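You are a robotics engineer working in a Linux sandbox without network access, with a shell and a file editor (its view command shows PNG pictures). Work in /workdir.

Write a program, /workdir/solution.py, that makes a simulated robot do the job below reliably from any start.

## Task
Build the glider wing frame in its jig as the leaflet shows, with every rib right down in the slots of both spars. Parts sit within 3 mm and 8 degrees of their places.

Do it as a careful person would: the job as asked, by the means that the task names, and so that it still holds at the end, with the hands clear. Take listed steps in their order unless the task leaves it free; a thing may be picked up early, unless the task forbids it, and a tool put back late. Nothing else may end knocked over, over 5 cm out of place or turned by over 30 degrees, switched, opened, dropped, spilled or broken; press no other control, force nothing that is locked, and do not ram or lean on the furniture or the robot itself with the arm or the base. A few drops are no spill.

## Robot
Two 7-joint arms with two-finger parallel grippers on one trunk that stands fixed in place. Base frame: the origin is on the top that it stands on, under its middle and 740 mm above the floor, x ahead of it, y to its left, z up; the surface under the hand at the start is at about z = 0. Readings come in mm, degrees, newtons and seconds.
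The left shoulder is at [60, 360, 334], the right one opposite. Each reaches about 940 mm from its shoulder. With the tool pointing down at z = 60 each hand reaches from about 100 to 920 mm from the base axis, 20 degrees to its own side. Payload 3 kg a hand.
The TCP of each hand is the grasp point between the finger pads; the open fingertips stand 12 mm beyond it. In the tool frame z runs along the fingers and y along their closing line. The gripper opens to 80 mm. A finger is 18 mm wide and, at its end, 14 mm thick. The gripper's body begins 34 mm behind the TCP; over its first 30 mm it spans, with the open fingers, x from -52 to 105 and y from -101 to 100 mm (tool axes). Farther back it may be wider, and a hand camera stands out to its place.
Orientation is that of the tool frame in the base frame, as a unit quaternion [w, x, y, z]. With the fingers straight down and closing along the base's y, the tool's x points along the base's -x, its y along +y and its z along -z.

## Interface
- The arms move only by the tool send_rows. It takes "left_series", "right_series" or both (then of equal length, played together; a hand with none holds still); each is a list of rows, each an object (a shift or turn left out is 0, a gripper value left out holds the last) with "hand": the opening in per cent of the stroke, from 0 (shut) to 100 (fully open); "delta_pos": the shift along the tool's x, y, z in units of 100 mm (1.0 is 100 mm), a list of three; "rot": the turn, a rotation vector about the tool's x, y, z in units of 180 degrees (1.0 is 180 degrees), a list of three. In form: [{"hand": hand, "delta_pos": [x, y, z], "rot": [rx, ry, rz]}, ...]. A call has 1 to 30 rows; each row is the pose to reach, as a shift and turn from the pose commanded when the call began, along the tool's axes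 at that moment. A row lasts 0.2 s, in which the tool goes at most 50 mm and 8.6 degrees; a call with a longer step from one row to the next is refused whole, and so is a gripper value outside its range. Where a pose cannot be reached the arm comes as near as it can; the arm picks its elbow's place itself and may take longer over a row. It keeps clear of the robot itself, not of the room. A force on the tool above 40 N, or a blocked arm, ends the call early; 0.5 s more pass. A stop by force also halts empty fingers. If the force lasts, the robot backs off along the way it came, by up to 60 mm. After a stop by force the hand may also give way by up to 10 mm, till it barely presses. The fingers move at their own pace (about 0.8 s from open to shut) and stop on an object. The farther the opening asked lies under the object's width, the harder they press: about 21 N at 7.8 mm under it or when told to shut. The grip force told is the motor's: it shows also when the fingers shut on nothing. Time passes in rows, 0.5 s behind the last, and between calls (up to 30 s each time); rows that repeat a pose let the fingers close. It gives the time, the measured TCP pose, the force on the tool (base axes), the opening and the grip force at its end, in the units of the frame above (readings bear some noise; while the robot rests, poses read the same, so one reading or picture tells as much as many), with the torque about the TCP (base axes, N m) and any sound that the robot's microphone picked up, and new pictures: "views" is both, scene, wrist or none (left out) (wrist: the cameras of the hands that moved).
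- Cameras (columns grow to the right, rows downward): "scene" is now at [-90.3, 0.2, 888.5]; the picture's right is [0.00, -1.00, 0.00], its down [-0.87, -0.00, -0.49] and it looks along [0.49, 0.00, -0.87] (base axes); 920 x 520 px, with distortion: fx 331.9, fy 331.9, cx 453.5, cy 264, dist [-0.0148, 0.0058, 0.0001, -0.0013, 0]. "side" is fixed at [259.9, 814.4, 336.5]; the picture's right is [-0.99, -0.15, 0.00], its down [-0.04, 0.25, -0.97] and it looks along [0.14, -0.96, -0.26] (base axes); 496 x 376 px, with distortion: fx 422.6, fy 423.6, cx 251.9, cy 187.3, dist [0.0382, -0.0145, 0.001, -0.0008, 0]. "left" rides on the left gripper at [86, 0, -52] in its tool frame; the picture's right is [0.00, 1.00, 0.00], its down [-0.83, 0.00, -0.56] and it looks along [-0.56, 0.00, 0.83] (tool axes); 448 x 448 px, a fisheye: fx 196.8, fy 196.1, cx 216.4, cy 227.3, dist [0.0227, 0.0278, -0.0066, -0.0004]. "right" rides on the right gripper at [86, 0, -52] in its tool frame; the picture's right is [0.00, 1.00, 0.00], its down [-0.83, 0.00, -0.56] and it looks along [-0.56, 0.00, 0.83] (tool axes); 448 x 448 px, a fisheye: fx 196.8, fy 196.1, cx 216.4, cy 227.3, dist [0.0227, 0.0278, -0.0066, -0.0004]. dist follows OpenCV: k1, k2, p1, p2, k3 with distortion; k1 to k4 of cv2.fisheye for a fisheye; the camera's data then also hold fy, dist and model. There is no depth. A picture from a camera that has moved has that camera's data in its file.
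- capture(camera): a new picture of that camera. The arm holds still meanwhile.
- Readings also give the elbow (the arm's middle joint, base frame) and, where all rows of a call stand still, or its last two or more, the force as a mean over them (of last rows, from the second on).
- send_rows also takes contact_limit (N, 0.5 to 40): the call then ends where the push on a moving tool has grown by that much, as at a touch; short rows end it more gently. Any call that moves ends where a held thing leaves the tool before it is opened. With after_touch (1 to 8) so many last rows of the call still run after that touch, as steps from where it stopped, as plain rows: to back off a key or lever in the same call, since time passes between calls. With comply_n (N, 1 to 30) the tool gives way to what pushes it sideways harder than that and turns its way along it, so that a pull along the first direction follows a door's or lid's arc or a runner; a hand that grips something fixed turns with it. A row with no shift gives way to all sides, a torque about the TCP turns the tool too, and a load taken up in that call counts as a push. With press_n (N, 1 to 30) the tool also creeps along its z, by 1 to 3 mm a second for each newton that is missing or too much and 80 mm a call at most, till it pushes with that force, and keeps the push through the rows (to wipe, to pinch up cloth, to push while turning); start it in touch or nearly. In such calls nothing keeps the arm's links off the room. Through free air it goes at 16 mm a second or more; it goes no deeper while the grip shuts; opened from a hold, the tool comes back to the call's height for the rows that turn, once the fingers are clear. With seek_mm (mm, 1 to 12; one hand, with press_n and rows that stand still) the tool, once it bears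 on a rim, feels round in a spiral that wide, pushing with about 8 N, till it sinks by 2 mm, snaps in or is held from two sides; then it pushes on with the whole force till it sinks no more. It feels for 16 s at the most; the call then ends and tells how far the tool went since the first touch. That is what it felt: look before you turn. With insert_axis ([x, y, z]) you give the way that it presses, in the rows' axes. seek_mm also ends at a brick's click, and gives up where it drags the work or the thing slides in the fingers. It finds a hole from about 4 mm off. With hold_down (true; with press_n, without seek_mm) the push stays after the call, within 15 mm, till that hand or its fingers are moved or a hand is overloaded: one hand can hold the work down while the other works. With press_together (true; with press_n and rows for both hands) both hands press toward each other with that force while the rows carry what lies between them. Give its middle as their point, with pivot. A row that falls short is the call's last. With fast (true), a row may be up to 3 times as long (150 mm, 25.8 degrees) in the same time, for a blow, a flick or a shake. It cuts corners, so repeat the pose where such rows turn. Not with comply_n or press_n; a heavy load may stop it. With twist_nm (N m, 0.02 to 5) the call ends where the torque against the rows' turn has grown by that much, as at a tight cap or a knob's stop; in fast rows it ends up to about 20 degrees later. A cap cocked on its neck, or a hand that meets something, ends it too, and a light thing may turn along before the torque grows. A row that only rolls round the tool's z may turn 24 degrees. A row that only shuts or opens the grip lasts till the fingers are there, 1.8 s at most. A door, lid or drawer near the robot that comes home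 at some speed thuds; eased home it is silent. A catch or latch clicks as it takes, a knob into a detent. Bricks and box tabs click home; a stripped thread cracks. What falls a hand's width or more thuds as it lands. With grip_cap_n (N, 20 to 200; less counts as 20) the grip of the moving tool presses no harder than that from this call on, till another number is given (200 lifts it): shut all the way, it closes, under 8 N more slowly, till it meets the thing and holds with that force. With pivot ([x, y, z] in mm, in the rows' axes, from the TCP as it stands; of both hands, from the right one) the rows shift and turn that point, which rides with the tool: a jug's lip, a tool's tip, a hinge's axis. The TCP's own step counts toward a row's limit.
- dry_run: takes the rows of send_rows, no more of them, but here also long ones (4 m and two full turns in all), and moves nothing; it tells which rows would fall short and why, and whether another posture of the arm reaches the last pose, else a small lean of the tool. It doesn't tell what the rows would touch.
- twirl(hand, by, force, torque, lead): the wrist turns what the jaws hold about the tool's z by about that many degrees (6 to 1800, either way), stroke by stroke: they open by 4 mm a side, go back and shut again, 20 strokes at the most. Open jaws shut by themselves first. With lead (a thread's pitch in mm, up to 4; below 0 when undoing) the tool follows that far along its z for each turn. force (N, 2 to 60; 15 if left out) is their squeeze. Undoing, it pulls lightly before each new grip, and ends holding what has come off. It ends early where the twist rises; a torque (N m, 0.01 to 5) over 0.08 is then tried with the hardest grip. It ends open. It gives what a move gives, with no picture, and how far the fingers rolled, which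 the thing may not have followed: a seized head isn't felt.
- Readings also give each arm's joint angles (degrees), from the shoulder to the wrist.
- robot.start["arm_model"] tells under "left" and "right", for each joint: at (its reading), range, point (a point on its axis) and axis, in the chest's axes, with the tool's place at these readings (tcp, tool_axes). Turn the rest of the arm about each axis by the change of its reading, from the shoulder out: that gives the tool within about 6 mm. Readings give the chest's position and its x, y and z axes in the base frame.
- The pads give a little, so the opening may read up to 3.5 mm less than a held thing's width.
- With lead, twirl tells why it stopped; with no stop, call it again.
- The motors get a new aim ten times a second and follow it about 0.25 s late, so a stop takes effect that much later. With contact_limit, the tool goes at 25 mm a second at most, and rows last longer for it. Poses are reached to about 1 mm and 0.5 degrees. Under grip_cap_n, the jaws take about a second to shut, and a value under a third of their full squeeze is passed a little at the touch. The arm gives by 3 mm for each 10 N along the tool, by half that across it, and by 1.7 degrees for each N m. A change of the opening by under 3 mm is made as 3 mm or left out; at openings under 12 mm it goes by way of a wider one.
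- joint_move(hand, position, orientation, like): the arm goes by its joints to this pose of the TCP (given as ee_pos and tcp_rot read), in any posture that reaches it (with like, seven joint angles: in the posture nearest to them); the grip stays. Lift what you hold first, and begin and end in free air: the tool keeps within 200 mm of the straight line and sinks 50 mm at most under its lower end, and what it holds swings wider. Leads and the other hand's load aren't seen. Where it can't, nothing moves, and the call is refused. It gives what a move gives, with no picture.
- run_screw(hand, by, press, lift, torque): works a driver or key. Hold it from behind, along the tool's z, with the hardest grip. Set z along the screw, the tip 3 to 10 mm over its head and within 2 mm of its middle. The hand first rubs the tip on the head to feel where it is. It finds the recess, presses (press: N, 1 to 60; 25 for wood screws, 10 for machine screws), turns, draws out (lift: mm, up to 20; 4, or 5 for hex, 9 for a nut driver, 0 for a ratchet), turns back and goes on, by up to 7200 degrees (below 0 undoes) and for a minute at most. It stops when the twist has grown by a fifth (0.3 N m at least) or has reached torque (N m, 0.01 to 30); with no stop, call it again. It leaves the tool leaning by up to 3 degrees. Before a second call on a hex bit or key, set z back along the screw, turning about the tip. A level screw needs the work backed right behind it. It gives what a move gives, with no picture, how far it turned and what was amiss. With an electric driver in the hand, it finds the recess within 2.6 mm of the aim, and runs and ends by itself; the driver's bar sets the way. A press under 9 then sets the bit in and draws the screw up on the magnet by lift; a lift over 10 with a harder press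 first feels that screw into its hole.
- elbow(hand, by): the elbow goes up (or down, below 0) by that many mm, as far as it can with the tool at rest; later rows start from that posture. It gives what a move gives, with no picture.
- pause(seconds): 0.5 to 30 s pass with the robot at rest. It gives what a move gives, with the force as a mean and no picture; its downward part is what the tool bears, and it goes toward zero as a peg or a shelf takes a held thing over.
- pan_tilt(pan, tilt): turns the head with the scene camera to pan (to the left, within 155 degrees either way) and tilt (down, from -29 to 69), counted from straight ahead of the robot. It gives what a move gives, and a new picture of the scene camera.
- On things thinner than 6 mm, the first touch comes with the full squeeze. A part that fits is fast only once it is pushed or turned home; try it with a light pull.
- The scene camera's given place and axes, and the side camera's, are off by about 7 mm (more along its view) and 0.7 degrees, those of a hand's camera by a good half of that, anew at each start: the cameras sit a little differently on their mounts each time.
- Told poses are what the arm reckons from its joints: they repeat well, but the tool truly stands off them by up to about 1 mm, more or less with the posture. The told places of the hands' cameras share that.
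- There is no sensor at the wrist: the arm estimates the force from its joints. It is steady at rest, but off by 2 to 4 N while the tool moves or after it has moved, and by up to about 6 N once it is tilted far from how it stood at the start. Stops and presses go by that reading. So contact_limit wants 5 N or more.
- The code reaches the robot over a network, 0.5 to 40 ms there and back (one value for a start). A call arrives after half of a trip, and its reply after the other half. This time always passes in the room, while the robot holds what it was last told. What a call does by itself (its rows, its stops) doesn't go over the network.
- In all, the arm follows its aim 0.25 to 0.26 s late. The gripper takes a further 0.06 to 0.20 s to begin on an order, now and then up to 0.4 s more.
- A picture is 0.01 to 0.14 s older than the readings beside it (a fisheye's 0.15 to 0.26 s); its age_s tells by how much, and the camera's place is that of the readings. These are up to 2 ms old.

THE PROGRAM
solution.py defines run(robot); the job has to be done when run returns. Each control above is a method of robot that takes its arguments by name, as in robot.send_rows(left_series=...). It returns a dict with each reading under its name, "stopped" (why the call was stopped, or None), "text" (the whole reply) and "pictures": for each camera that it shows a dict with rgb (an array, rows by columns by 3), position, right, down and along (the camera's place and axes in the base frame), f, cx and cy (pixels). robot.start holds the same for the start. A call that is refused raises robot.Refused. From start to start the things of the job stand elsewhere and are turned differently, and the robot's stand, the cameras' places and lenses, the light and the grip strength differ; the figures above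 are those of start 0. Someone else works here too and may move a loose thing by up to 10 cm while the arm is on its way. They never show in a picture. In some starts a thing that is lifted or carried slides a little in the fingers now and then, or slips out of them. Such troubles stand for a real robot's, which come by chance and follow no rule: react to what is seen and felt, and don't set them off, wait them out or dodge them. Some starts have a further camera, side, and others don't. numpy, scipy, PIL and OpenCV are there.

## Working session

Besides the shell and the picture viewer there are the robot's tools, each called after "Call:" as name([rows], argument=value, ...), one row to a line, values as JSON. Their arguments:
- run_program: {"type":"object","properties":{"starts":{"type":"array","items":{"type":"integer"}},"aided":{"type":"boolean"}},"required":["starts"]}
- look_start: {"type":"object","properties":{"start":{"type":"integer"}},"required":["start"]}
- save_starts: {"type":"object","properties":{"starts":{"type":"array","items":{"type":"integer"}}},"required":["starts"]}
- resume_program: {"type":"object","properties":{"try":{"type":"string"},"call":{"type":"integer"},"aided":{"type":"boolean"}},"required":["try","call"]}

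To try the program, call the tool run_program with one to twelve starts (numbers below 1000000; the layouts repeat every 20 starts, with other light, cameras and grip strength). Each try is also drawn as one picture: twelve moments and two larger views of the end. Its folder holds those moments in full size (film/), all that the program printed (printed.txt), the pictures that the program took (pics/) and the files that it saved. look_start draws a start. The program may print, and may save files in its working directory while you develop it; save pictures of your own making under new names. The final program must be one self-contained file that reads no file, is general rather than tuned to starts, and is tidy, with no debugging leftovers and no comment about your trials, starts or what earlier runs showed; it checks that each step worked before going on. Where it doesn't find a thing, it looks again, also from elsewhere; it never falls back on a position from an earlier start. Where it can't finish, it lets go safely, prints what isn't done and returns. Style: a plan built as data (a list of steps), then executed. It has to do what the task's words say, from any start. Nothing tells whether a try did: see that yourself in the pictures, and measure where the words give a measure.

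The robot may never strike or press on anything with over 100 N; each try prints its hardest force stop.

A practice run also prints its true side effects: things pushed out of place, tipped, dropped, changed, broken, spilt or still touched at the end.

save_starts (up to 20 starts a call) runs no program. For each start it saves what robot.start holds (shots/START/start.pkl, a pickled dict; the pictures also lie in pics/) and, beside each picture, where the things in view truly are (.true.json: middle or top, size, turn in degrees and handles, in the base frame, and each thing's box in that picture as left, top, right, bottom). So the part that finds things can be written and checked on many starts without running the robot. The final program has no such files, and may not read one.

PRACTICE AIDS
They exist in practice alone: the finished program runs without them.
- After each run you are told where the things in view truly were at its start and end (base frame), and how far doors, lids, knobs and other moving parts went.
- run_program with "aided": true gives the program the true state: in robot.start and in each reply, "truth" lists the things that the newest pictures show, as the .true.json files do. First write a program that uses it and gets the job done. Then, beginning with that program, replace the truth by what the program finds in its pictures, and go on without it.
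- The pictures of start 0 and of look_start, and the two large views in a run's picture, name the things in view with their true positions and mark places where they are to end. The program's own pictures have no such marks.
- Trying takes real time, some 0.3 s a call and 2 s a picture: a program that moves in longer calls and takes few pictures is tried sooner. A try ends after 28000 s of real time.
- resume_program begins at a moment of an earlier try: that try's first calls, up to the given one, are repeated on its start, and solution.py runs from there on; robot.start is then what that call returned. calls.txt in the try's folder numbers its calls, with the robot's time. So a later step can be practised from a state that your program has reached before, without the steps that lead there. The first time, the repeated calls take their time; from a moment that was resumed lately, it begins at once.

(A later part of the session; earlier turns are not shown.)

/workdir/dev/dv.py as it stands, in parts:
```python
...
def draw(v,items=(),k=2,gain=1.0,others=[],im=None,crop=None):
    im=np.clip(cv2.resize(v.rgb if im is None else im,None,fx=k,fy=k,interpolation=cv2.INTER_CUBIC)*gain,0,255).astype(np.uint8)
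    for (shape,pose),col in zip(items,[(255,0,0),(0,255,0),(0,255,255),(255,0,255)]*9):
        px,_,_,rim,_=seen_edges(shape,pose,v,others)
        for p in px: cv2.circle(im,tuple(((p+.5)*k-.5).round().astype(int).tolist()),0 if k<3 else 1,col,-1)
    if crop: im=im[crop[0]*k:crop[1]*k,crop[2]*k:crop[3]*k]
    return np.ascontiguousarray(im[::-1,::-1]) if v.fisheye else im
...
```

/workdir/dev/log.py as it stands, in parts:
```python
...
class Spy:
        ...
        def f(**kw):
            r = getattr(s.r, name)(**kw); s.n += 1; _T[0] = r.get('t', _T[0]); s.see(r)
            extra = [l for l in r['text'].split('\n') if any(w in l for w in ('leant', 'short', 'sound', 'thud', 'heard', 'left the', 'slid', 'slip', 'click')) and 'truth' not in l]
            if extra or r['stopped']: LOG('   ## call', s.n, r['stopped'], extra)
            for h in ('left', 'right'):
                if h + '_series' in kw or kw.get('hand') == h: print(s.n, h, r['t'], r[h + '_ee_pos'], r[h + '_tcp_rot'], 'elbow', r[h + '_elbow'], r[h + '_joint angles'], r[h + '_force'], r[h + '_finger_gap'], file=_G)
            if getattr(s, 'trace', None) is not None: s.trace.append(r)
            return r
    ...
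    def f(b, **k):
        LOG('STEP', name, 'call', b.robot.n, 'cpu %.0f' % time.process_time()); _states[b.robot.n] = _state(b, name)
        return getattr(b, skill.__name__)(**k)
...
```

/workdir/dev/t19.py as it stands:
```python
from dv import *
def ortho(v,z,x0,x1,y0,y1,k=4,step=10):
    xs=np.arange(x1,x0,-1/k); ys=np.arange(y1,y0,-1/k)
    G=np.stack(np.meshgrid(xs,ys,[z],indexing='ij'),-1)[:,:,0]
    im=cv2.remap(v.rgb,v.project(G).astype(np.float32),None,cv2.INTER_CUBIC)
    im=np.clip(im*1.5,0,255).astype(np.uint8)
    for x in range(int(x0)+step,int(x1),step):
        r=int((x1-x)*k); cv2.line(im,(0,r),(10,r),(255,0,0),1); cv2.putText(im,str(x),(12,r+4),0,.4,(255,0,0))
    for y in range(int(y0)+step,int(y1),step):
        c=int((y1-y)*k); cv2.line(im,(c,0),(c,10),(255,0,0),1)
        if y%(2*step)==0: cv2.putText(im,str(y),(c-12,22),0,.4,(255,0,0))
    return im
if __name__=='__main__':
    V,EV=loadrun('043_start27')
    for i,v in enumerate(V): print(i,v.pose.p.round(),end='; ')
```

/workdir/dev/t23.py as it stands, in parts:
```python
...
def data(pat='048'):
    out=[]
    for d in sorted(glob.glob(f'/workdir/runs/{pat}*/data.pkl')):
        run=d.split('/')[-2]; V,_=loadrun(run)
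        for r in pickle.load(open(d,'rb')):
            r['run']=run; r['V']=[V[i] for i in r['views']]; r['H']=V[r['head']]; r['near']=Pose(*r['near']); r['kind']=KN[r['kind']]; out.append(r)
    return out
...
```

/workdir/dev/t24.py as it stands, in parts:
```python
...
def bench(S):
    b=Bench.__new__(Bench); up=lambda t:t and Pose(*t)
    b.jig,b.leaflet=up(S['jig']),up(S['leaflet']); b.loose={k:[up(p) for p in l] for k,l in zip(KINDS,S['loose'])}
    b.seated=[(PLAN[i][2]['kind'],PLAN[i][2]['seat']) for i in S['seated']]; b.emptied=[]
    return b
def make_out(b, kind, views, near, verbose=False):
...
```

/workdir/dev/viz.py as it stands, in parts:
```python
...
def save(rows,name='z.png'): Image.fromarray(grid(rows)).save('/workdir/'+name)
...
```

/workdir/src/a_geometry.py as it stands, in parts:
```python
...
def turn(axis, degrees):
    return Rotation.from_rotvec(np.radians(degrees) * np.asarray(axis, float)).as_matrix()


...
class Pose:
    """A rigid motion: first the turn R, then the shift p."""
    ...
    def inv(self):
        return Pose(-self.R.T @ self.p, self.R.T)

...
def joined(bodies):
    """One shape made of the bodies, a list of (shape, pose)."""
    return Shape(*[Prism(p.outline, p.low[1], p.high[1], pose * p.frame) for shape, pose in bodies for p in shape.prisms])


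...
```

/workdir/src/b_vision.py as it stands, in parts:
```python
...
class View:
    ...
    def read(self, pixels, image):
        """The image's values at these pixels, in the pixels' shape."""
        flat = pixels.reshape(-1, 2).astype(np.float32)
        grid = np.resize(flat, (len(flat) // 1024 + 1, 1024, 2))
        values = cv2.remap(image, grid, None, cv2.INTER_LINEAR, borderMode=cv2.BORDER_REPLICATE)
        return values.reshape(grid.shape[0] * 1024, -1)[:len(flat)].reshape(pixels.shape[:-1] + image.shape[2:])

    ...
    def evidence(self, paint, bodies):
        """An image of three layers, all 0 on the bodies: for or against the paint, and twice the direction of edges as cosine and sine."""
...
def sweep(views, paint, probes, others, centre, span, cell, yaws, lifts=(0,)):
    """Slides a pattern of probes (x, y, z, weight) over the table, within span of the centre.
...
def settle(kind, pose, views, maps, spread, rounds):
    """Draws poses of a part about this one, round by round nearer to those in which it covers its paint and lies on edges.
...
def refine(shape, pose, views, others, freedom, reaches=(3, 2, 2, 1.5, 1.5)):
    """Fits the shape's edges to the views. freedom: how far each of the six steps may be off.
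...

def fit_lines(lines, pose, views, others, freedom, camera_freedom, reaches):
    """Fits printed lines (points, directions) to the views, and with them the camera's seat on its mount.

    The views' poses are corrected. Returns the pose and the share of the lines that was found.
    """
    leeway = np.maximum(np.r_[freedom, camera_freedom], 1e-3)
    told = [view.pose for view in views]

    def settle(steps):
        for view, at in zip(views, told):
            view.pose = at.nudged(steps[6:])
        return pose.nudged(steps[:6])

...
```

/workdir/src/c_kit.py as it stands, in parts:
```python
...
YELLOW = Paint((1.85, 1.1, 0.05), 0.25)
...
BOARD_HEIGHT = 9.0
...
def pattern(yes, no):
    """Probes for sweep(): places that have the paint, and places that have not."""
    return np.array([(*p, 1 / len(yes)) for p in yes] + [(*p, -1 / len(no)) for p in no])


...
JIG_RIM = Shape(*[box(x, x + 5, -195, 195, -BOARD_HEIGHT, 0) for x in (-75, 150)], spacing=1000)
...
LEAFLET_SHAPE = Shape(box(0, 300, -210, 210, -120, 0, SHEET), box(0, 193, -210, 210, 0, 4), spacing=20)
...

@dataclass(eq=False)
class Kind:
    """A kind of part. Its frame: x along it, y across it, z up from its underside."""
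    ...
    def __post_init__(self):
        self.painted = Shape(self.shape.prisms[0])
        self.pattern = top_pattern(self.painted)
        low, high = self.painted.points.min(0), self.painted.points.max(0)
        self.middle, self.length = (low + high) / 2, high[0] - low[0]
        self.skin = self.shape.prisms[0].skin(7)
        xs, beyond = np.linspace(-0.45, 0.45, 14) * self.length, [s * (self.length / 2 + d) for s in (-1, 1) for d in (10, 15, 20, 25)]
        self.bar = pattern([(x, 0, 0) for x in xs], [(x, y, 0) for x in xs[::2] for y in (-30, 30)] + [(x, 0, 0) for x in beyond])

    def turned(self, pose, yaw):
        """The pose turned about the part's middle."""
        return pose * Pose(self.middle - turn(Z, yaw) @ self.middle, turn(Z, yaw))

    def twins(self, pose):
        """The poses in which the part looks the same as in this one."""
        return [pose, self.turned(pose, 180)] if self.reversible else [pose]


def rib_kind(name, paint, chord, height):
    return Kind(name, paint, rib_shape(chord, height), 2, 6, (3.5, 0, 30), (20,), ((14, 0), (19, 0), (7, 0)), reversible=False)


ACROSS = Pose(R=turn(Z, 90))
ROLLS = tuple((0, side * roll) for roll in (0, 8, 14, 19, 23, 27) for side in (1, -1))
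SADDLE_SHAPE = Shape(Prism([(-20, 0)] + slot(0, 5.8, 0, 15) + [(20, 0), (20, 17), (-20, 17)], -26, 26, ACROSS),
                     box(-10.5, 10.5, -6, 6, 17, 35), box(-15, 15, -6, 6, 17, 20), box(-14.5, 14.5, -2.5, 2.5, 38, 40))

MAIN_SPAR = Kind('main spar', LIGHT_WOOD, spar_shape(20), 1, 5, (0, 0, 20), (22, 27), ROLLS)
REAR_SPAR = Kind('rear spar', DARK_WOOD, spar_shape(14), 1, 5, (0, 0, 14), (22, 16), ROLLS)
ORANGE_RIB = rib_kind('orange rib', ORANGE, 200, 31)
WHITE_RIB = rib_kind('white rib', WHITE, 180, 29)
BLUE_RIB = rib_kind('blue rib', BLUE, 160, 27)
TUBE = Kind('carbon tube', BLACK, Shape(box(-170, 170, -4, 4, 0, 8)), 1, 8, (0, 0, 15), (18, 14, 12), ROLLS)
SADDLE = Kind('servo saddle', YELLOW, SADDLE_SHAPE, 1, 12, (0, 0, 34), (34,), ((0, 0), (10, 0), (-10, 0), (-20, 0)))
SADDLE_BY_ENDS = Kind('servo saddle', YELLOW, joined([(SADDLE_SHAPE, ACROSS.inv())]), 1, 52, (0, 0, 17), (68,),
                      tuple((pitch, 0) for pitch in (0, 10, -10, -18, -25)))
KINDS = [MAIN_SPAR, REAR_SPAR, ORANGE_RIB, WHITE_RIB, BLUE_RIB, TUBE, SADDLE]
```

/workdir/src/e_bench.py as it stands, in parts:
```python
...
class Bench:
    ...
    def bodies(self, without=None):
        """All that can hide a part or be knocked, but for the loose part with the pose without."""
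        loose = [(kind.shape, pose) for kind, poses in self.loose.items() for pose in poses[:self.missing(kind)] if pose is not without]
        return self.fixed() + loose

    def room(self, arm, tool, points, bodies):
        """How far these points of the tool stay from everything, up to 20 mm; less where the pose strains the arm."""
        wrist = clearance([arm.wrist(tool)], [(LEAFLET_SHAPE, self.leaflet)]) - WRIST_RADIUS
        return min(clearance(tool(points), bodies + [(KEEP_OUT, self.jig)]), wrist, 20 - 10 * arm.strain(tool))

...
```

```bash
cd /workdir && cp -r src /tmp/src_bak6 && cat dev/t23.py dev/o_data.py dev/log.py dev/res.py dev/mk.py dev/dv.py
```

```text
from dv import *
def data(pat='048'):
    out=[]
    for d in sorted(glob.glob(f'/workdir/runs/{pat}*/data.pkl')):
        run=d.split('/')[-2]; V,_=loadrun(run)
        for r in pickle.load(open(d,'rb')):
            r['run']=run; r['V']=[V[i] for i in r['views']]; r['H']=V[r['head']]; r['near']=Pose(*r['near']); r['kind']=KN[r['kind']]; out.append(r)
    return out
if __name__=='__main__':
    D=data()
    pick=[r for r in D if r['run']=='048_start2']
    save([[draw(v,k=1,gain=1.3) for v in pick[i]['V']] for i in (0,1,4,6)])

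import random
_D = []
def _truth(b, kind, near):
    nm = 'wing rib' if 'rib' in kind.name else kind.name
    return [dict(t) for t in b.robot.last if t['name'] == nm]
_see = Spy.see
def _see2(s, r): s.last = r.get('truth') or []; _see(s, r)
Spy.see = _see2
_send = Arm.send; _count = [None]
def _send2(arm, poses, opening=None, **k):
    if arm.kind and _count[0] is not None:
        if len(poses) >= _count[0]:
            n, _count[0] = _count[0], None
            kind, arm.kind = arm.kind, None
            rows = [{'delta_pos': (s[:3] / 100).tolist(), 'rot': (s[3:] / 180).tolist(), **({'hand': (kind.width + 8) / .8} if i >= n - 1 else {})} for i, s in enumerate(map(arm.aim.to, (poses + poses[-1:] * 3)[:min(n + 2, 30)]))]
            arm.read(arm.robot.send_rows(**{arm.side + '_series': rows}, **k)); arm.aim = arm.pose
            raise Trouble('dropped on purpose')
        _count[0] -= len(poses)
    return _send(arm, poses, opening, **k)
Arm.send = _send2
def _dropping(name):
    old = getattr(Bench, name)
    def f(b, kind, seat, **k):
        rnd = random.Random(repr(b.jig.p) + kind.name + repr(seat.p))
        if sum(1 for _ in b.seated) < int(b.jig.p[0] * 1e4) % 5 * 2: return old(b, kind, seat, **k)
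        _count[0] = rnd.choice([2, 3, 4, 5, 6, 7, 8, 9, 10, 11, 12, 13, 14, 15, 16, 18])
        try: old(b, kind, seat, **k)
        except Trouble as e:
            arm = max((b.left, b.right), key=lambda a: a.aim.off(b.parking(a))[0])
            if 'purpose' not in str(e) and 'slipped' not in str(e): b.hands_clear(); return
            near = arm.pose * arm.held; near.p[2] = 10; near.R = turn(Z, near.yaw)
            b.hands_clear(); head = next(b.head_views()); T = _truth(b, kind, near)
            if not T: return
            t = min(T, key=lambda t: np.linalg.norm(np.array(t['centre'][:2]) - near(kind.middle)[:2]))
            true = Pose(R=turn(Z, t['yaw'] + (90 if 'rib' in kind.name else 0))); true.p = np.array(t['centre']) - true.R @ kind.middle
            b.loose[kind] = [p for p in b.loose[kind] if np.linalg.norm(p.p - (arm.source.tool * arm.source.held).p) > 20]
            vs = []
            for at in (near, true):
                arm = b.right if b.jig.inv()(at(kind.middle))[1] < -150 else b.left; b.park(b.left if arm is b.right else b.right); new = []
                for _ in range(2):
                    try: b.travel(arm, b.viewpoint(arm, kind, at, new), 10); new.append(arm.look())
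                    except Trouble: pass
                vs += new
            LOG('DATA', kind.name, _p(near), t, len(vs))
            _D.append(dict(kind=kind.name, near=_pp(near), truth=t, views=[_keep(v) for v in vs], head=_keep(head), state=_state(b, '')))
            pickle.dump(_D, open('data.pkl', 'wb')); b.hands_clear()
        finally: _count[0] = None
    setattr(Bench, name, f)
_dropping('slot_in')
_lay = Bench.lay; _dropping('lay'); _lay2 = Bench.lay
Bench.lay_tube = lambda b, kind, seat, clear: _lay2(b, kind, seat, clear=clear)
Bench.press_ribs = lambda b: None
_slot = Bench.slot_in
def _slot2(b, kind, seat):
    if len(b.seated) >= 2 or True: _slot(b, kind, seat)
Bench.slot_in = _slot2
# ---- dev logging (not part of the final program)
import pickle, time, traceback
np.set_printoptions(suppress=True, precision=2, linewidth=220)
_F = None; _ev = []; _T = [0.0]
def LOG(*a):
    print('%6.1f' % _T[0], *a, file=_F, flush=True)
def _p(pose): return '%s%s' % (pose.p.round(1), np.degrees(Rotation.from_matrix(pose.R).as_euler('xyz')).round(1))
class Spy:
    def __init__(s, robot):
        s.r, s.start, s.Refused, s.known, s.n, s.trace = robot, robot.start, robot.Refused, [], 0, None; s.see(robot.start)
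    def see(s, r):
        from scipy.optimize import linear_sum_assignment as lsa
        T = [t for t in (r.get('truth') or []) if any(w in t['name'] for w in ('spar', 'rib', 'tube', 'saddle', 'leaflet', 'carton'))]
        pairs = {}
        if T and s.known:
            C = np.array([[np.linalg.norm(np.array(t['centre']) - k['centre']) + (1e5 if k['name'] != t['name'] else 0) + 20 * abs(max(k['size']) - max(t['size'])) for k in s.known] for t in T])
            pairs = {i: j for i, j in zip(*lsa(C)) if C[i, j] < 1e4}
        for i, t in enumerate(T):
            if i not in pairs: s.known.append(dict(t)); continue
            k = s.known[pairs[i]]; c = np.array(t['centre'])
            if np.linalg.norm(c - k['centre']) > 2.5 or abs(t['tilt'] - k['tilt']) > 5:
                near = min(np.linalg.norm(c - r[h + '_ee_pos']) for h in ('left', 'right')) if 'left_ee_pos' in r else 0
                if near > 60 or t['tilt'] > 30: LOG('   !! moved', t['name'], k['centre'], k['yaw'], '->', t['centre'], t['yaw'], t['tilt'])
                k.update(t)
    def __getattr__(s, name):
        def f(**kw):
            r = getattr(s.r, name)(**kw); s.n += 1; _T[0] = r.get('t', _T[0]); s.see(r)
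            extra = [l for l in r['text'].split('\n') if any(w in l for w in ('leant', 'short', 'sound', 'thud', 'heard', 'left the', 'slid', 'slip', 'click')) and 'truth' not in l]
            if extra or r['stopped']: LOG('   ## call', s.n, r['stopped'], extra)
            for h in ('left', 'right'):
                if h + '_series' in kw or kw.get('hand') == h: print(s.n, h, r['t'], r[h + '_ee_pos'], r[h + '_tcp_rot'], 'elbow', r[h + '_elbow'], r[h + '_joint angles'], r[h + '_force'], r[h + '_finger_gap'], file=_G)
            if getattr(s, 'trace', None) is not None: s.trace.append(r)
            return r
        return f
def _wrap(owner, name, after):
    old = owner[name] if isinstance(owner, dict) else getattr(owner, name)
    def new(*a, **k):
        out = old(*a, **k); after(out, *a, **k); return out
    owner.__setitem__(name, new) if isinstance(owner, dict) else setattr(owner, name, new)
_views = []
def _keep(v):
    if not any(v is w for w in _views): _views.append(v)
    return [i for i, w in enumerate(_views) if w is v][0]
def _kname(shape): return next((k.name for k in KINDS if shape is k.shape), 'frame')
def _refined(out, shape, pose, views, others, freedom, *a):
    LOG('    refine', _kname(shape), 'v', [_keep(v) for v in views], _p(out[0]), 'step', pose.to(out[0]), 'share %.2f' % out[1])
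    _ev.append((_kname(shape), [_keep(v) for v in views], (pose.p, pose.R), (out[0].p, out[0].R), [(_kname(s), p.p, p.R) for s, p in others if _kname(s) != 'frame']))
_wrap(globals(), 'refine', _refined)
_wrap(globals(), 'fit_lines', lambda out, lines, pose, views, *a: LOG('    lines v', [_keep(v) for v in views], _p(out[0]), 'step', pose.to(out[0]), 'share %.2f' % out[1]))
_wrap(Bench, 'plan_grasp', lambda g, *a, **k: LOG('    grasp', g and (_p(g.tool * Pose(R=turn(Y, 180))), g.opening)))
_wrap(Bench, 'take', lambda o, b, arm, kind, g, **k: LOG('  took', kind.name, 'gap', arm.gap, 'slip', g.held.to(arm.held), 'call', b.robot.n))
_wrap(Bench, 'check', lambda o, b, arm, kind, seat: LOG('  check', kind.name, 'off %.1f' % o))
_wrap(Bench, 'level', lambda o, b, arm, seat: LOG('  level', arm.source.held.to(arm.held)))
_wrap(Bench, 'line_up', lambda home, b, arm, *a: LOG('  home', _p(home * Pose(R=turn(Y, 180))), 'gap', arm.gap, 'call', b.robot.n))
_wrap(Bench, 'take_stock', lambda o, b, *a: [LOG('  stock', k.name, [(*p.p[:2].round().tolist(), round(p.yaw)) for p in b.loose[k][:4]]) for k in KINDS if b.missing(k)])
_wrap(Bench, 'find_leaflet', lambda o, b: LOG('  leaflet', _p(b.leaflet)))
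_wrap(Arm, 'correct', lambda o, arm, sh: LOG('  bias', arm.bias, 'mount', _p(arm.mount)))
_press = Arm.press; _presses = []
def _press2(arm, home, goal, force):
    arm.robot.trace = tr = []; f0 = arm.push; rows = []; send = arm.send
    def spy(poses, *a, **k):
        r = send(poses, *a, **k); rows.append((arm.pose.p, poses[-1].p, r[arm.side + '_force'])); return r
    arm.send = spy
    try: h = _press(arm, home, goal, force)
    finally: arm.robot.trace = None; del arm.send
    _presses.append((arm.side, arm.kind and arm.kind.name, home.p, np.array(rows)))
    P = [np.array(r[arm.side + '_ee_pos']) + arm.bias - home.p for r in tr]
    LOG('    press %.0f,%.0f -> %.1f |' % (home.p[0], home.p[1], h), ' '.join('%.1f/%.0f' % (p[2], r[arm.side + '_force'][2] - f0) for p, r in zip(P, tr)), '| xy', P[-2][:2] if len(P) > 1 else '')
    return h
Arm.press = _press2
_init = Trouble.__init__
def _tr(self, text): LOG('TROUBLE', text); _init(self, text)
Trouble.__init__ = _tr
_states = {}
_pp = lambda p: p and (p.p.tolist(), p.R.tolist())
def _state(b, name):
    seats = [a.get('seat') for _, _, a in PLAN]
    return dict(name=name, jig=_pp(b.jig), leaflet=_pp(b.leaflet), head_error=_pp(b.head_error), loose=[[_pp(p) for p in b.loose[k]] for k in KINDS],
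        seated=[[i for i, s in enumerate(seats) if s is seat][0] for _, seat in b.seated], emptied=[(_kname(s), _pp(p)) for s, p in b.emptied], last=b.last_arm.side,
        arms=[dict(bias=a.bias.tolist(), mount=_pp(a.mount), aim=_pp(a.aim)) for a in (b.left, b.right)])
def _restore(S):
    global PLAN
    full = PLAN
    def init(b, robot):
        up = lambda t: t and Pose(*t)
        b.robot, b.jig, b.leaflet, b.head_error = robot, up(S['jig']), up(S['leaflet']), up(S['head_error'])
        b.loose = {k: [up(p) for p in l] for k, l in zip(KINDS, S['loose'])}
        b.seated = [(full[i][2]['kind'], full[i][2]['seat']) for i in S['seated']]
        b.emptied = [(next(k.shape for k in KINDS if k.name == n), up(p)) for n, p in S['emptied']]
        for side, d in zip(('left', 'right'), S['arms']):
            a = Arm.__new__(Arm); a.robot, a.side, a.sign = robot, side, 1 if side == 'left' else -1; a.shoulder = np.array([60, 360 * a.sign, 334])
            a.bias, a.mount, a.aim, a.kind, a.held, a.source = np.array(d['bias']), up(d['mount']), up(d['aim']), None, None, None
            a.read(robot.start); setattr(b, side, a)
        b.last_arm = getattr(b, S['last'])
    Bench.__init__ = init
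    first = [n for n, _, _ in full].index(S['name'])
    PLAN = [(n, s if first <= i < first + S.get('steps', 99) else (lambda b, **k: None), a) for i, (n, s, a) in enumerate(full)]
def _named(name, skill):
    def f(b, **k):
        LOG('STEP', name, 'call', b.robot.n, 'cpu %.0f' % time.process_time()); _states[b.robot.n] = _state(b, name)
        return getattr(b, skill.__name__)(**k)
    return f
_NAMES = {n: getattr(Bench, n) for n in dir(Bench) if callable(getattr(Bench, n))}
def _skill(s):
    return s
PLAN = [(n, _named(n, s), a) for n, s, a in PLAN]
_run = run
def run(robot):
    global _F, _G
    _F, _G = open('log.txt', 'w'), open('trace.txt', 'w', buffering=1)
    try: _run(Spy(robot))
    except Exception: LOG(traceback.format_exc()); raise
    finally:
        LOG('END cpu %.0f' % time.process_time())
        pickle.dump(dict(presses=_presses, states=_states, ev=_ev, views=[dict(rgb=v.rgb, p=v.pose.p, R=v.pose.R, focal=v.focal, centre=v.centre, dist=v.dist, fisheye=v.fisheye,
            tool=(v.covers[0][1].p, v.covers[0][1].R, 2 * (-v.covers[0][0].prisms[0].high[1] + 0.3)) if v.covers else None) for v in _views]), open('dev.pkl', 'wb'))
# python dev/res.py RUN CALL [STEPS]: dev build that resumes at the step begun at this call
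import sys,glob,pickle,subprocess
subprocess.run(['python','/workdir/dev/mk.py','log.py'])
S=pickle.load(open(glob.glob(f'/workdir/runs/{sys.argv[1]}*/dev.pkl')[0],'rb'))['states'][int(sys.argv[2])]
if len(sys.argv)>3: S['steps']=int(sys.argv[3])
open('/workdir/solution.py','a').write('\n_restore(%r)\n'%S+''.join(open('/workdir/dev/'+f).read() for f in sys.argv[4:])); print(S['name'])
import glob,sys
def src(upto='z'):
    return ''.join(open(f).read() for f in sorted(glob.glob('/workdir/src/?_*.py')) if f.split('/')[-1][0]<=upto)
if __name__=='__main__':
    s=src()
    if len(sys.argv)>1: s+='\n\n'+''.join(open('/workdir/dev/'+f).read() for f in sys.argv[1:])
    open('/workdir/solution.py','w').write(s.rstrip('\n')+'\n'); print(len(s.split('\n')),'lines')
import sys,glob,pickle; sys.path.insert(0,'/workdir/dev')
import mk
from viz import save
exec(mk.src('f'))
np.set_printoptions(suppress=True,precision=2,linewidth=200)
KN={k.name:k for k in KINDS}
def loadrun(run):
    D=pickle.load(open(sorted(glob.glob(f'/workdir/runs/{run}*/dev.pkl'))[0],'rb')); V=[]
    for d in D['views']:
        v=View(dict(position=d['p'],right=d['R'][:,0],down=d['R'][:,1],along=d['R'][:,2],f=d['focal'][0],fy=d['focal'][1],cx=d['centre'][0],cy=d['centre'][1],dist=d['dist'],model='fisheye' if d['fisheye'] else '',rgb=d['rgb']))
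        if d['tool']: v.tool=Pose(*d['tool'][:2]); v.gap=d['tool'][2]; v.covers=[(hand_cover(v.gap),v.tool)]
        V.append(v)
    EV=[(n,vs,Pose(*a),Pose(*b),[(KN[k].shape,Pose(p,R)) for k,p,R in o]) for n,vs,a,b,o in D['ev']]
    return V,EV
def draw(v,items=(),k=2,gain=1.0,others=[],im=None,crop=None):
    im=np.clip(cv2.resize(v.rgb if im is None else im,None,fx=k,fy=k,interpolation=cv2.INTER_CUBIC)*gain,0,255).astype(np.uint8)
    for (shape,pose),col in zip(items,[(255,0,0),(0,255,0),(0,255,255),(255,0,255)]*9):
        px,_,_,rim,_=seen_edges(shape,pose,v,others)
        for p in px: cv2.circle(im,tuple(((p+.5)*k-.5).round().astype(int).tolist()),0 if k<3 else 1,col,-1)
    if crop: im=im[crop[0]*k:crop[1]*k,crop[2]*k:crop[3]*k]
    return np.ascontiguousarray(im[::-1,::-1]) if v.fisheye else im
def like(v,paint,masks=[]): return np.repeat((255*v.likeness(paint)*(.25+.75*v.uncovered(masks))+40*(1-v.uncovered(masks)))[...,None],3,2).astype(np.uint8)
def P(pose): return '%s%s' % (pose.p.round(1), np.degrees(Rotation.from_matrix(pose.R).as_euler('xyz')).round(1))
```

View /workdir/start0/pics/000_scene.png

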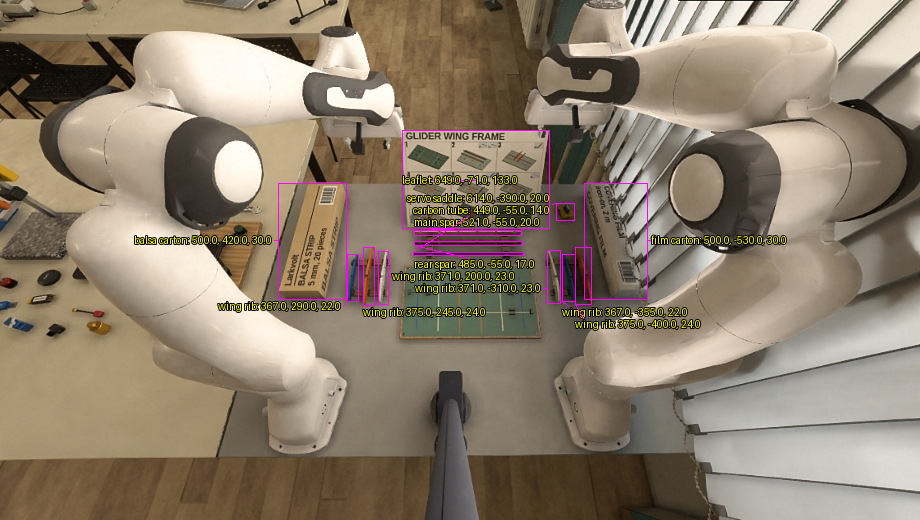

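```bash
cd /workdir/dev && cat t21.py viz.py; python - <<'E'
from t23 import *
D=data()
for i,r in enumerate(D):
    t=r['truth']; print(i,r['run'],r['kind'].name,np.round(t['centre']),t['yaw'],t['tilt'])
E
```

```text
from t19 import *
V,EV=loadrun('043_start27')
def pegs(at, gap, along, z0, z1, frame=Pose()):
    return [box(along - 8, along + 8, *sorted((at + s * gap / 2, at + s * (gap / 2 + 5))), z0, z1, frame) for s in (-1, 1)]
def rack(half_span, rail, height, slots, peg, bar):
    reach=max(slots)+14
    P=[box(-half_span, half_span, bar - 6, bar + 6, 0, 3)]
    for x in (-half_span, half_span):
        P+=[box(x - rail, x + rail, -reach, reach, 0, height)]+[p for at,gap in slots.items() for p in pegs(at,gap,x,height,peg)]
    return Shape(*P)
SR=rack(120,10,10,{-36:8,0:8,36:11},18,-18); RR=rack(50,9,8,{-45:8.5,0:8.5,45:8.5},14,-22.5)
JP=Shape(*[p for x in (0,62) for y in (-120,120) for p in pegs(-x,6.5,y,0,8,ACROSS)],*[box(x-6,x+6,*sorted((s*171,s*177)),0,8) for x in (0,62) for s in (-1,1)])
def z(v,shape,pose,at,r=42,k=7):
    c=v.project([at])[0].astype(int).clip(r,447-r); return draw(v,[(shape,pose)],k,1.4,crop=(max(0,c[1]-r),c[1]+r,max(0,c[0]-r),c[0]+r))
sp=Pose((485,-55,0),turn(Z,90)); rp=Pose((368,245,0)); J=Pose((255,-55,9))
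save([[z(V[37],SR,sp,(470,65,10)),z(V[37],SR,sp,(520,65,10)),z(V[36],SR,sp,(485,-175,10))],[z(V[31],RR,rp,(318,220,10)),z(V[30],RR,rp,(418,220,10)),z(V[12],JP,J,(255,80,10))],[z(V[2],JP,J,(255,90,10)),z(V[4],JP,J,(317,90,10)),z(V[8],JP,J,(317,-200,10))]])
import sys; sys.path.insert(0,'/workdir/dev')
from lib0 import *
from PIL import Image
def top(cam,x0,x1,y0,y1,z,s=4,grid=10,gain=1.0):
    """x up, y left"""
    im=ortho(cam,(x1,y1,z),(0,-1,0),(-1,0,0),y1-y0,x1-x0,s)
    im=np.clip(im*gain,0,255).astype(np.uint8)
    for x in range(int(np.ceil(x0/grid))*grid,int(x1)+1,grid):
        v=int(round((x1-x)*s)); cv2.line(im,(0,v),(8,v),(255,255,0),1); cv2.putText(im,str(x),(10,v+4),0,0.35,(255,255,0),1)
    for y in range(int(np.ceil(y0/grid))*grid,int(y1)+1,grid):
        u=int(round((y1-y)*s)); cv2.line(im,(u,0),(u,8),(255,255,0),1); cv2.putText(im,str(y),(u-14,20),0,0.35,(255,255,0),1)
    return im
def plane(cam,axis,val,a0,a1,z0,z1,s=5,grid=10,gain=1.0):
    """vertical plane; axis 0: x=val, horizontal y (left=+); axis 1: y=val, horizontal x"""
    if axis==0: im=ortho(cam,(val,a1,z1),(0,-1,0),(0,0,-1),a1-a0,z1-z0,s); U=lambda a:(a1-a)*s
    else: im=ortho(cam,(a0,val,z1),(1,0,0),(0,0,-1),a1-a0,z1-z0,s); U=lambda a:(a-a0)*s
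    im=np.clip(im*gain,0,255).astype(np.uint8)
    for z in range(int(np.ceil(z0/5))*5,int(z1)+1,5):
        v=int(round((z1-z)*s)); cv2.line(im,(0,v),(8,v),(255,255,0),1); cv2.putText(im,str(z),(10,v+4),0,0.35,(255,255,0),1)
    for a in range(int(np.ceil(a0/grid))*grid,int(a1)+1,grid):
        u=int(round(U(a))); cv2.line(im,(u,0),(u,8),(255,255,0),1); cv2.putText(im,str(a),(u-14,20),0,0.35,(255,255,0),1)
    return im
def up(cam,k=2,gain=1.0,flip=True):
    im=cam['rgb'][::-1,::-1] if flip else cam['rgb']
    return np.clip(cv2.resize(im,None,fx=k,fy=k,interpolation=cv2.INTER_CUBIC)*gain,0,255).astype(np.uint8)
def grid(rows):
    rs=[]
    for r in rows:
        h=max(i.shape[0] for i in r); rs.append(np.hstack([np.pad(i,((0,h-i.shape[0]),(0,2),(0,0))) for i in r]))
    w=max(r.shape[1] for r in rs)
    return np.vstack([np.pad(r,((0,2),(0,w-r.shape[1]),(0,0))) for r in rs])
def save(rows,name='z.png'): Image.fromarray(grid(rows)).save('/workdir/'+name)
def load(run,name='pics.pkl'):
    import glob
    return pickle.load(open(glob.glob(f'/workdir/runs/{run}*/{name}')[0],'rb'))
0 048_start13 blue rib [370. 290.  22.] -90.0 0
1 048_start13 blue rib [291.  34.  24.] -90.0 0
2 048_start13 carbon tube [449. -53.  14.] -90.0 0
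3 048_start13 servo saddle [ 628. -321.   20.] 97.0 0
4 048_start16 blue rib [366. 226.  22.] -90.0 0
5 048_start16 blue rib [ 376. -355.   22.] -90.0 0
6 048_start16 carbon tube [277. -54.  33.] -90.0 1
7 048_start16 servo saddle [ 443. -261.   20.] 1.0 0
8 048_start2 rear spar [ 425. -105.    3.] -90.0 90
9 048_start2 main spar [ 517. -106.   18.] -95.0 66
10 048_start2 orange rib [371. 150.  23.] -90.0 0
11 048_start2 orange rib [ 376. -450.   24.] -90.0 0
12 048_start2 white rib [374. 174.  13.] 87.0 107
13 048_start2 white rib [ 338. -160.   12.] -59.0 90
14 048_start2 blue rib [ 334. -127.   12.] -125.0 90
15 048_start2 carbon tube [ 449. -105.   14.] -90.0 90
16 048_start2 servo saddle [ 405. -233.   29.] -107.0 0
17 048_start5 blue rib [368. 290.  22.] -90.0 0
18 048_start5 blue rib [ 290. -146.   27.] -90.0 3
19 048_start5 carbon tube [449. -55.  14.] -90.0 0
20 048_start7 white rib [373. 200.  23.] -90.0 0
21 048_start7 white rib [295. -85.  25.] -90.0 0
22 048_start7 blue rib [374. 149.   8.] -90.0 66
23 048_start7 blue rib [ 365. -286.   14.] -90.0 0
24 048_start7 carbon tube [449. -55.  14.] -90.0 0
25 048_start7 servo saddle [ 523. -330.   20.] 93.0 0
26 048_start9 rear spar [317. -55.  16.] -90.0 0
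27 048_start9 main spar [517. -55.  20.] -90.0 27
28 048_start9 orange rib [375. 245.  24.] -90.0 0
29 048_start9 orange rib [ 374. -400.   24.] -90.0 0
30 048_start9 white rib [371. 200.  23.] -90.0 0
31 048_start9 blue rib [370. 293.  22.] -90.0 16
32 048_start9 blue rib [ 371. -310.   23.] -90.0 0
33 048_start9 carbon tube [449. -56.  14.] -90.0 90
34 048_start9 servo saddle [ 611. -389.   20.] -178.0 0
```

```bash
cd /workdir && python - <<'E'
import re
def sub(f, a, b, n=1):
    s=open(f).read(); assert s.count(a)>=1, (f,a); assert n==0 or s.count(a)==n, (f,a,s.count(a)); open(f,'w').write(s.replace(a,b))

# ---- vision
sub('src/b_vision.py','''def fit_lines(lines,''','''def make_out(kind, views, guesses, masks, others):
    """Looks for a part, however it lies, within two hands' widths of the first of the guesses.

    Returns poses that it may have, the likeliest first, each with how well it fits.
    """
    maps = [view.evidence(kind.paint, masks) for view in views]
    coarse, fine = ([cv2.GaussianBlur(image, (0, 0), blur) for image in maps] for blur in (2.5, 1))
    peaks = []
    for probes, lifts, count in ((kind.bar, range(4, 50, 8), 4), (kind.pattern - (*kind.middle, 0), range(12, 45, 8), 6)):
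        for _, peak in sweep(views, kind.paint, probes, masks, guesses[0](kind.middle), 150, 2, range(0, 180, 2), lifts)[:12]:
            if len(peaks) < count and all(np.linalg.norm(other.inv()(peak.p) * (0.3, 1, 0)) > 10 for other in peaks):
                peaks.append(peak)
    poses = guesses + [peak * Pose(-R @ kind.middle, R) for peak in peaks for R in kind.tumbles]
    spread = np.array((8, 4, 4, 15, 500 / kind.length, 500 / kind.length))
    for images, scale, rounds, keep in ((coarse, 1, 2, 16), (coarse, 0.7, 4, 6), (fine, 0.3, 6, 4)):
        fits = sorted((settle(kind, pose, views, images, scale * spread, rounds) for pose in poses), key=lambda fit: -fit[0])[:keep]
        poses = [pose for _, pose in fits]
    refined = [(refine(kind.shape, pose, views, others, np.r_[2, 2, 2, spread[3:] / 3]), merit) for merit, pose in fits]
    return sorted(((pose, (share + merit) / 2) for (pose, share), merit in refined), key=lambda fit: -fit[1])


def fit_lines(lines,''')

# ---- kit
sub('src/c_kit.py','''        self.bar = pattern([(x, 0, 0) for x in xs], [(x, y, 0) for x in xs[::2] for y in (-30, 30)] + [(x, 0, 0) for x in beyond])
''','''        self.bar = pattern([(x, 0, 0) for x in xs], [(x, y, 0) for x in xs[::2] for y in (-30, 30)] + [(x, 0, 0) for x in beyond])
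        self.slender = self.length > 100
        self.sides = [R for R in CUBE_TURNS if R[0, 0] or not self.slender]
        self.tumbles = [R @ turn(X if self.slender else Z, half) for R in self.sides if R[0, 0] >= 0 or not self.reversible for half in (0, 45)]
        self.stations = np.arange(10, self.length - (5 if self.reversible else 30), 10) - self.length / 2 if self.slender else [0]
''')
sub('src/c_kit.py','''@dataclass(eq=False)
class Kind:''','''CUBE_TURNS = Rotation.create_group('O').as_matrix().round()


@dataclass(eq=False)
class Kind:''')
sub('src/c_kit.py','''        return [pose, self.turned(pose, 180)] if self.reversible else [pose]
''','''        return [pose, self.turned(pose, 180)] if self.reversible else [pose]

    def upright(self, pose):
        """The part standing in a rack or on the board, with the place and the turn of this pose."""
        R = turn(Z, pose.yaw)
        return Pose((pose(self.middle) - R @ self.middle) * (1, 1, 0) + BOARD_HEIGHT * Z, R)

    def hold(self, R, station):
        """A hold with the tool's axes R, this far along the part from its middle.

        Returns the pose, in the part's frame, of fingertips that just reach both faces to be gripped; and the width between these.
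        """
        tips = Pose(self.middle + station * X, R)
        points = tips.inv()(self.shape.points)
        _, y, z = points[np.abs(points[:, 0]) < 9].T
        return tips * Pose((0, (y.min() + y.max()) / 2, max(z[y < y.min() + 1].min(), z[y > y.max() - 1].min()))), np.ptp(y)

    def next_hold(self, held):
        """The hold by which the other hand takes over a part that is held so: a quarter turn nearer its top. None if there is no room."""
        x, _, z = held.inv().R.T
        way = np.sign(x[0])
        station = held.inv().p[0] - self.middle[0] - way * (70 + 110 * max(0, way * z[0]))
        side = max((R for R in self.sides if R[0, 0] == way and abs(R[:, 2] @ z) < 0.5), key=lambda R: R[2, 2])
        return self.hold(side @ turn(Y, 180), station) if self.stations[0] <= station <= self.stations[-1] else None
''')
sub('src/c_kit.py','''SADDLE_BY_ENDS = Kind('servo saddle', YELLOW, joined([(SADDLE_SHAPE, ACROSS.inv())]), 1, 52, (0, 0, 17), (68,),
                      tuple((pitch, 0) for pitch in (0, 10, -10, -18, -25)))
''','')
E
cat > dev/t25.py <<'E'
from t24 import bench
from t23 import *
import time,os
if __name__=='__main__':
    D=data(); sel=[int(a) for a in sys.argv[1:]]; ims=[]; out={}
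    for i,r in enumerate(D):
        if sel and i not in sel: continue
        b=bench(r['state']); k=r['kind']; t0=time.time(); t=r['truth']
        masks=[(JIG_RIM,b.jig),(LEAFLET_SHAPE,b.leaflet)]+[(s,p) for s,p in b.bodies() if s is k.shape]
        line=''
        for vs in (r['V'][:2],r['V'][2:]):
            if len(vs)<2: continue
            g=[k.upright(r['near'])] if not line else [p]
            fits=make_out(k,vs,g,masks,b.bodies()); p,s=fits[0]; c=p((0,0,20) if k is SADDLE else k.middle)
            other=[f[1] for f in fits if np.linalg.norm(f[0](k.middle)-p(k.middle))>5 or abs(f[0].R[:,2]@p.R[:,2])<0.95]
            line+=' | %.2f (%.2f) err %s tilt %.0f/%d yaw %.0f/%.0f'%(s,max(other+[0]),(c-t['centre']).round(1),np.degrees(np.arccos(p.R[2,2].clip(-1,1))),t['tilt'],p.yaw,t['yaw'])
        out[i]=(p.p,p.R)
        print(i,k.name,line,'%.0fs'%(time.time()-t0),flush=True)
        ims.append([draw(v,[(k.shape,p)],1,1.3) for v in r['V']])
    if sel: save(ims[:4])
    else: pickle.dump(out,open('poses048.pkl','wb'))
E
cd dev && timeout 570 python t25.py
```

```text
0 blue rib  | 0.76 (0.43) err [ 0.4  0.1 -1.1] tilt 0/0 yaw -0/-90 | 0.75 (0.39) err [ 1.   0.2 -0.9] tilt 0/0 yaw -0/-90 12s
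1 blue rib  | 0.67 (0.61) err [ 58.7 -91.7  -6. ] tilt 43/0 yaw 13/-90 | 0.71 (0.00) err [ 59.6 -91.2  -4.2] tilt 80/0 yaw 12/-90 11s
2 carbon tube  | 0.93 (0.93) err [-0.2  0.2 -0.4] tilt 180/0 yaw 90/-90 | 0.92 (0.91) err [-0.3  0.1 -0.3] tilt 178/0 yaw 90/-90 10s
3 servo saddle  | 0.74 (0.00) err [0.4 0.  0.1] tilt 1/0 yaw 97/97 | 0.71 (0.00) err [ 0.1  0.6 -0.7] tilt 1/0 yaw 97/97 21s
4 blue rib  | 0.21 (0.00) err [ 0.8  0.3 -0.9] tilt 0/0 yaw 0/-90 | 0.97 (0.52) err [ 0.5  0.2 -0.8] tilt 0/0 yaw 0/-90 12s
5 blue rib  | 0.92 (0.53) err [ 1.1  0.3 -0.3] tilt 0/0 yaw -0/-90 | 0.91 (0.52) err [ 0.7  0.6 -0.2] tilt 0/0 yaw -0/-90 10s
6 carbon tube  | 0.71 (0.65) err [ 0.9 -0.3 -0.5] tilt 2/1 yaw 90/-90 | 0.74 (0.73) err [ 0.5 -0.2 -0.6] tilt 1/1 yaw 90/-90 8s
7 servo saddle  | 0.70 (0.00) err [-0.2  0.9  0.2] tilt 1/0 yaw -179/1 | 0.70 (0.00) err [0.2 0.9 0.5] tilt 1/0 yaw -179/1 18s
8 rear spar  | 0.80 (0.00) err [ 0.2 -0.9 -0.8] tilt 91/90 yaw 90/-90 | 0.85 (0.00) err [ 0.3 -0.4 -0.3] tilt 88/90 yaw 90/-90 8s
9 main spar  | 0.89 (0.00) err [ 0.1 -0.4  0.1] tilt 66/66 yaw 85/-95 | 0.91 (0.00) err [ 0.1 -0.1 -0.2] tilt 66/66 yaw 85/-95 9s
10 orange rib  | 0.34 (0.34) err [  3.7  70.2 -15.1] tilt 98/0 yaw 5/-90 | 0.37 (0.00) err [  4.5  69.  -10.4] tilt 96/0 yaw 5/-90 12s
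11 orange rib  | 0.92 (0.48) err [ 0.   0.2 -0.1] tilt 0/0 yaw 0/-90 | 0.93 (0.49) err [-0.   0.4 -0.6] tilt 0/0 yaw 0/-90 12s
12 white rib  | 1.05 (0.00) err [ 0.5 -0.8 -0.3] tilt 106/107 yaw 4/87 | 1.04 (0.00) err [ 0.3 -0.8 -0.3] tilt 106/107 yaw 4/87 11s
13 white rib  | 1.06 (0.68) err [ 0.4 -0.3 -0.9] tilt 89/90 yaw 6/-59 | 0.90 (0.00) err [0.6 0.4 0.3] tilt 90/90 yaw 6/-59 11s
14 blue rib  | 0.88 (0.00) err [ 0.6 -0.2  0.1] tilt 90/90 yaw 0/-125 | 0.96 (0.00) err [ 0.5 -0.1 -0.1] tilt 90/90 yaw 0/-125 10s
15 carbon tube  | 0.81 (0.77) err [ 0.2  0.7 -0.1] tilt 98/90 yaw 90/-90 | 0.83 (0.81) err [0.6 1.1 0.5] tilt 89/90 yaw 90/-90 8s
16 servo saddle  | 0.56 (0.36) err [0.6 0.1 0.1] tilt 1/0 yaw 73/-107 | 0.64 (0.00) err [0.4 0.1 0.4] tilt 1/0 yaw 73/-107 17s
17 blue rib  | 0.91 (0.50) err [-0.1 -0.3 -0.9] tilt 0/0 yaw -0/-90 | 0.90 (0.48) err [-0.2 -0.3 -0.8] tilt 0/0 yaw -0/-90 10s
18 blue rib  | 0.88 (0.56) err [  69.6 -119.4  -14. ] tilt 1/3 yaw -1/-90 | 0.73 (0.45) err [  70.2 -120.   -13.7] tilt 1/3 yaw -1/-90 10s
19 carbon tube  | 0.91 (0.00) err [-1.   0.5 -0.5] tilt 0/0 yaw 89/-90 | 0.93 (0.92) err [-0.9 -0.1 -0.7] tilt 92/0 yaw 89/-90 8s
20 white rib  | 0.30 (0.24) err [14.1  0.2  6.3] tilt 152/0 yaw -172/-90 | 0.28 (0.28) err [ 0.1 -3.   5. ] tilt 4/0 yaw 2/-90 11s
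21 white rib  | 0.72 (0.28) err [ 58.  -40.2   7.7] tilt 9/0 yaw -4/-90 | 0.30 (0.29) err [  15.2 -171.1  -15. ] tilt 118/0 yaw 168/-90 11s
22 blue rib  | 1.02 (0.43) err [-0.3  0.3  0.4] tilt 67/66 yaw -0/-90 | 1.03 (0.00) err [0.1 0.3 0.6] tilt 67/66 yaw -0/-90 10s
23 blue rib  | 0.20 (0.00) err [-0.4 -0.3 -0. ] tilt 0/0 yaw -0/-90 | 0.94 (0.49) err [-0.4 -0.  -0.4] tilt 0/0 yaw -0/-90 10s
24 carbon tube  | 0.80 (0.80) err [-0.1  0.2 -0.5] tilt 7/0 yaw -90/-90 | 0.82 (0.82) err [-0.   0.2 -0.4] tilt 94/0 yaw 90/-90 9s
25 servo saddle  | 0.73 (0.40) err [-0.2 -0.5  1. ] tilt 0/0 yaw 92/93 | 0.74 (0.00) err [-0.3 -1.1 -1. ] tilt 1/0 yaw 93/93 19s
26 rear spar  | 0.73 (0.59) err [-0.2 -0.2  0.3] tilt 1/0 yaw -90/-90 | 0.69 (0.60) err [-0.1  0.8 -0. ] tilt 1/0 yaw -90/-90 8s
27 main spar  | 0.85 (0.00) err [ 0.1  0.1 -0.1] tilt 27/27 yaw -90/-90 | 0.87 (0.00) err [0.3 0.4 0. ] tilt 28/27 yaw -90/-90 9s
28 orange rib  | 0.82 (0.41) err [-0.1 -0.  -0.5] tilt 0/0 yaw 0/-90 | 0.82 (0.39) err [-0. -0. -0.] tilt 0/0 yaw 1/-90 12s
29 orange rib  | 0.93 (0.50) err [-0.3 -0.5 -0.8] tilt 0/0 yaw -0/-90 | 0.94 (0.52) err [-0.1 -0.4 -0.6] tilt 0/0 yaw -0/-90 12s
30 white rib  | 0.34 (0.19) err [-25.1  -5.6  17. ] tilt 130/0 yaw -1/-90 | 0.70 (0.36) err [ 0.3 -0.2 -0.4] tilt 0/0 yaw 1/-90 11s
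31 blue rib  | 0.90 (0.50) err [-0.9 -0.2  0.1] tilt 16/16 yaw 0/-90 | 0.91 (0.51) err [-0.7 -0.1 -0.3] tilt 16/16 yaw 0/-90 10s
32 blue rib  | 0.89 (0.52) err [ -3.2 -44.6  -1.6] tilt 0/0 yaw -0/-90 | 0.67 (0.00) err [ -3.1 -44.6  -1.4] tilt 0/0 yaw -0/-90 10s
33 carbon tube  | 0.94 (0.92) err [ 0.4  0.6 -0.5] tilt 9/90 yaw 90/-90 | 0.87 (0.82) err [0.1 0.2 0. ] tilt 6/90 yaw 90/-90 8s
34 servo saddle  | 0.73 (0.00) err [ 0.5  0.1 -0.3] tilt 2/0 yaw 2/-178 | 0.71 (0.00) err [0.3 0.3 0. ] tilt 1/0 yaw 2/-178 18s
```

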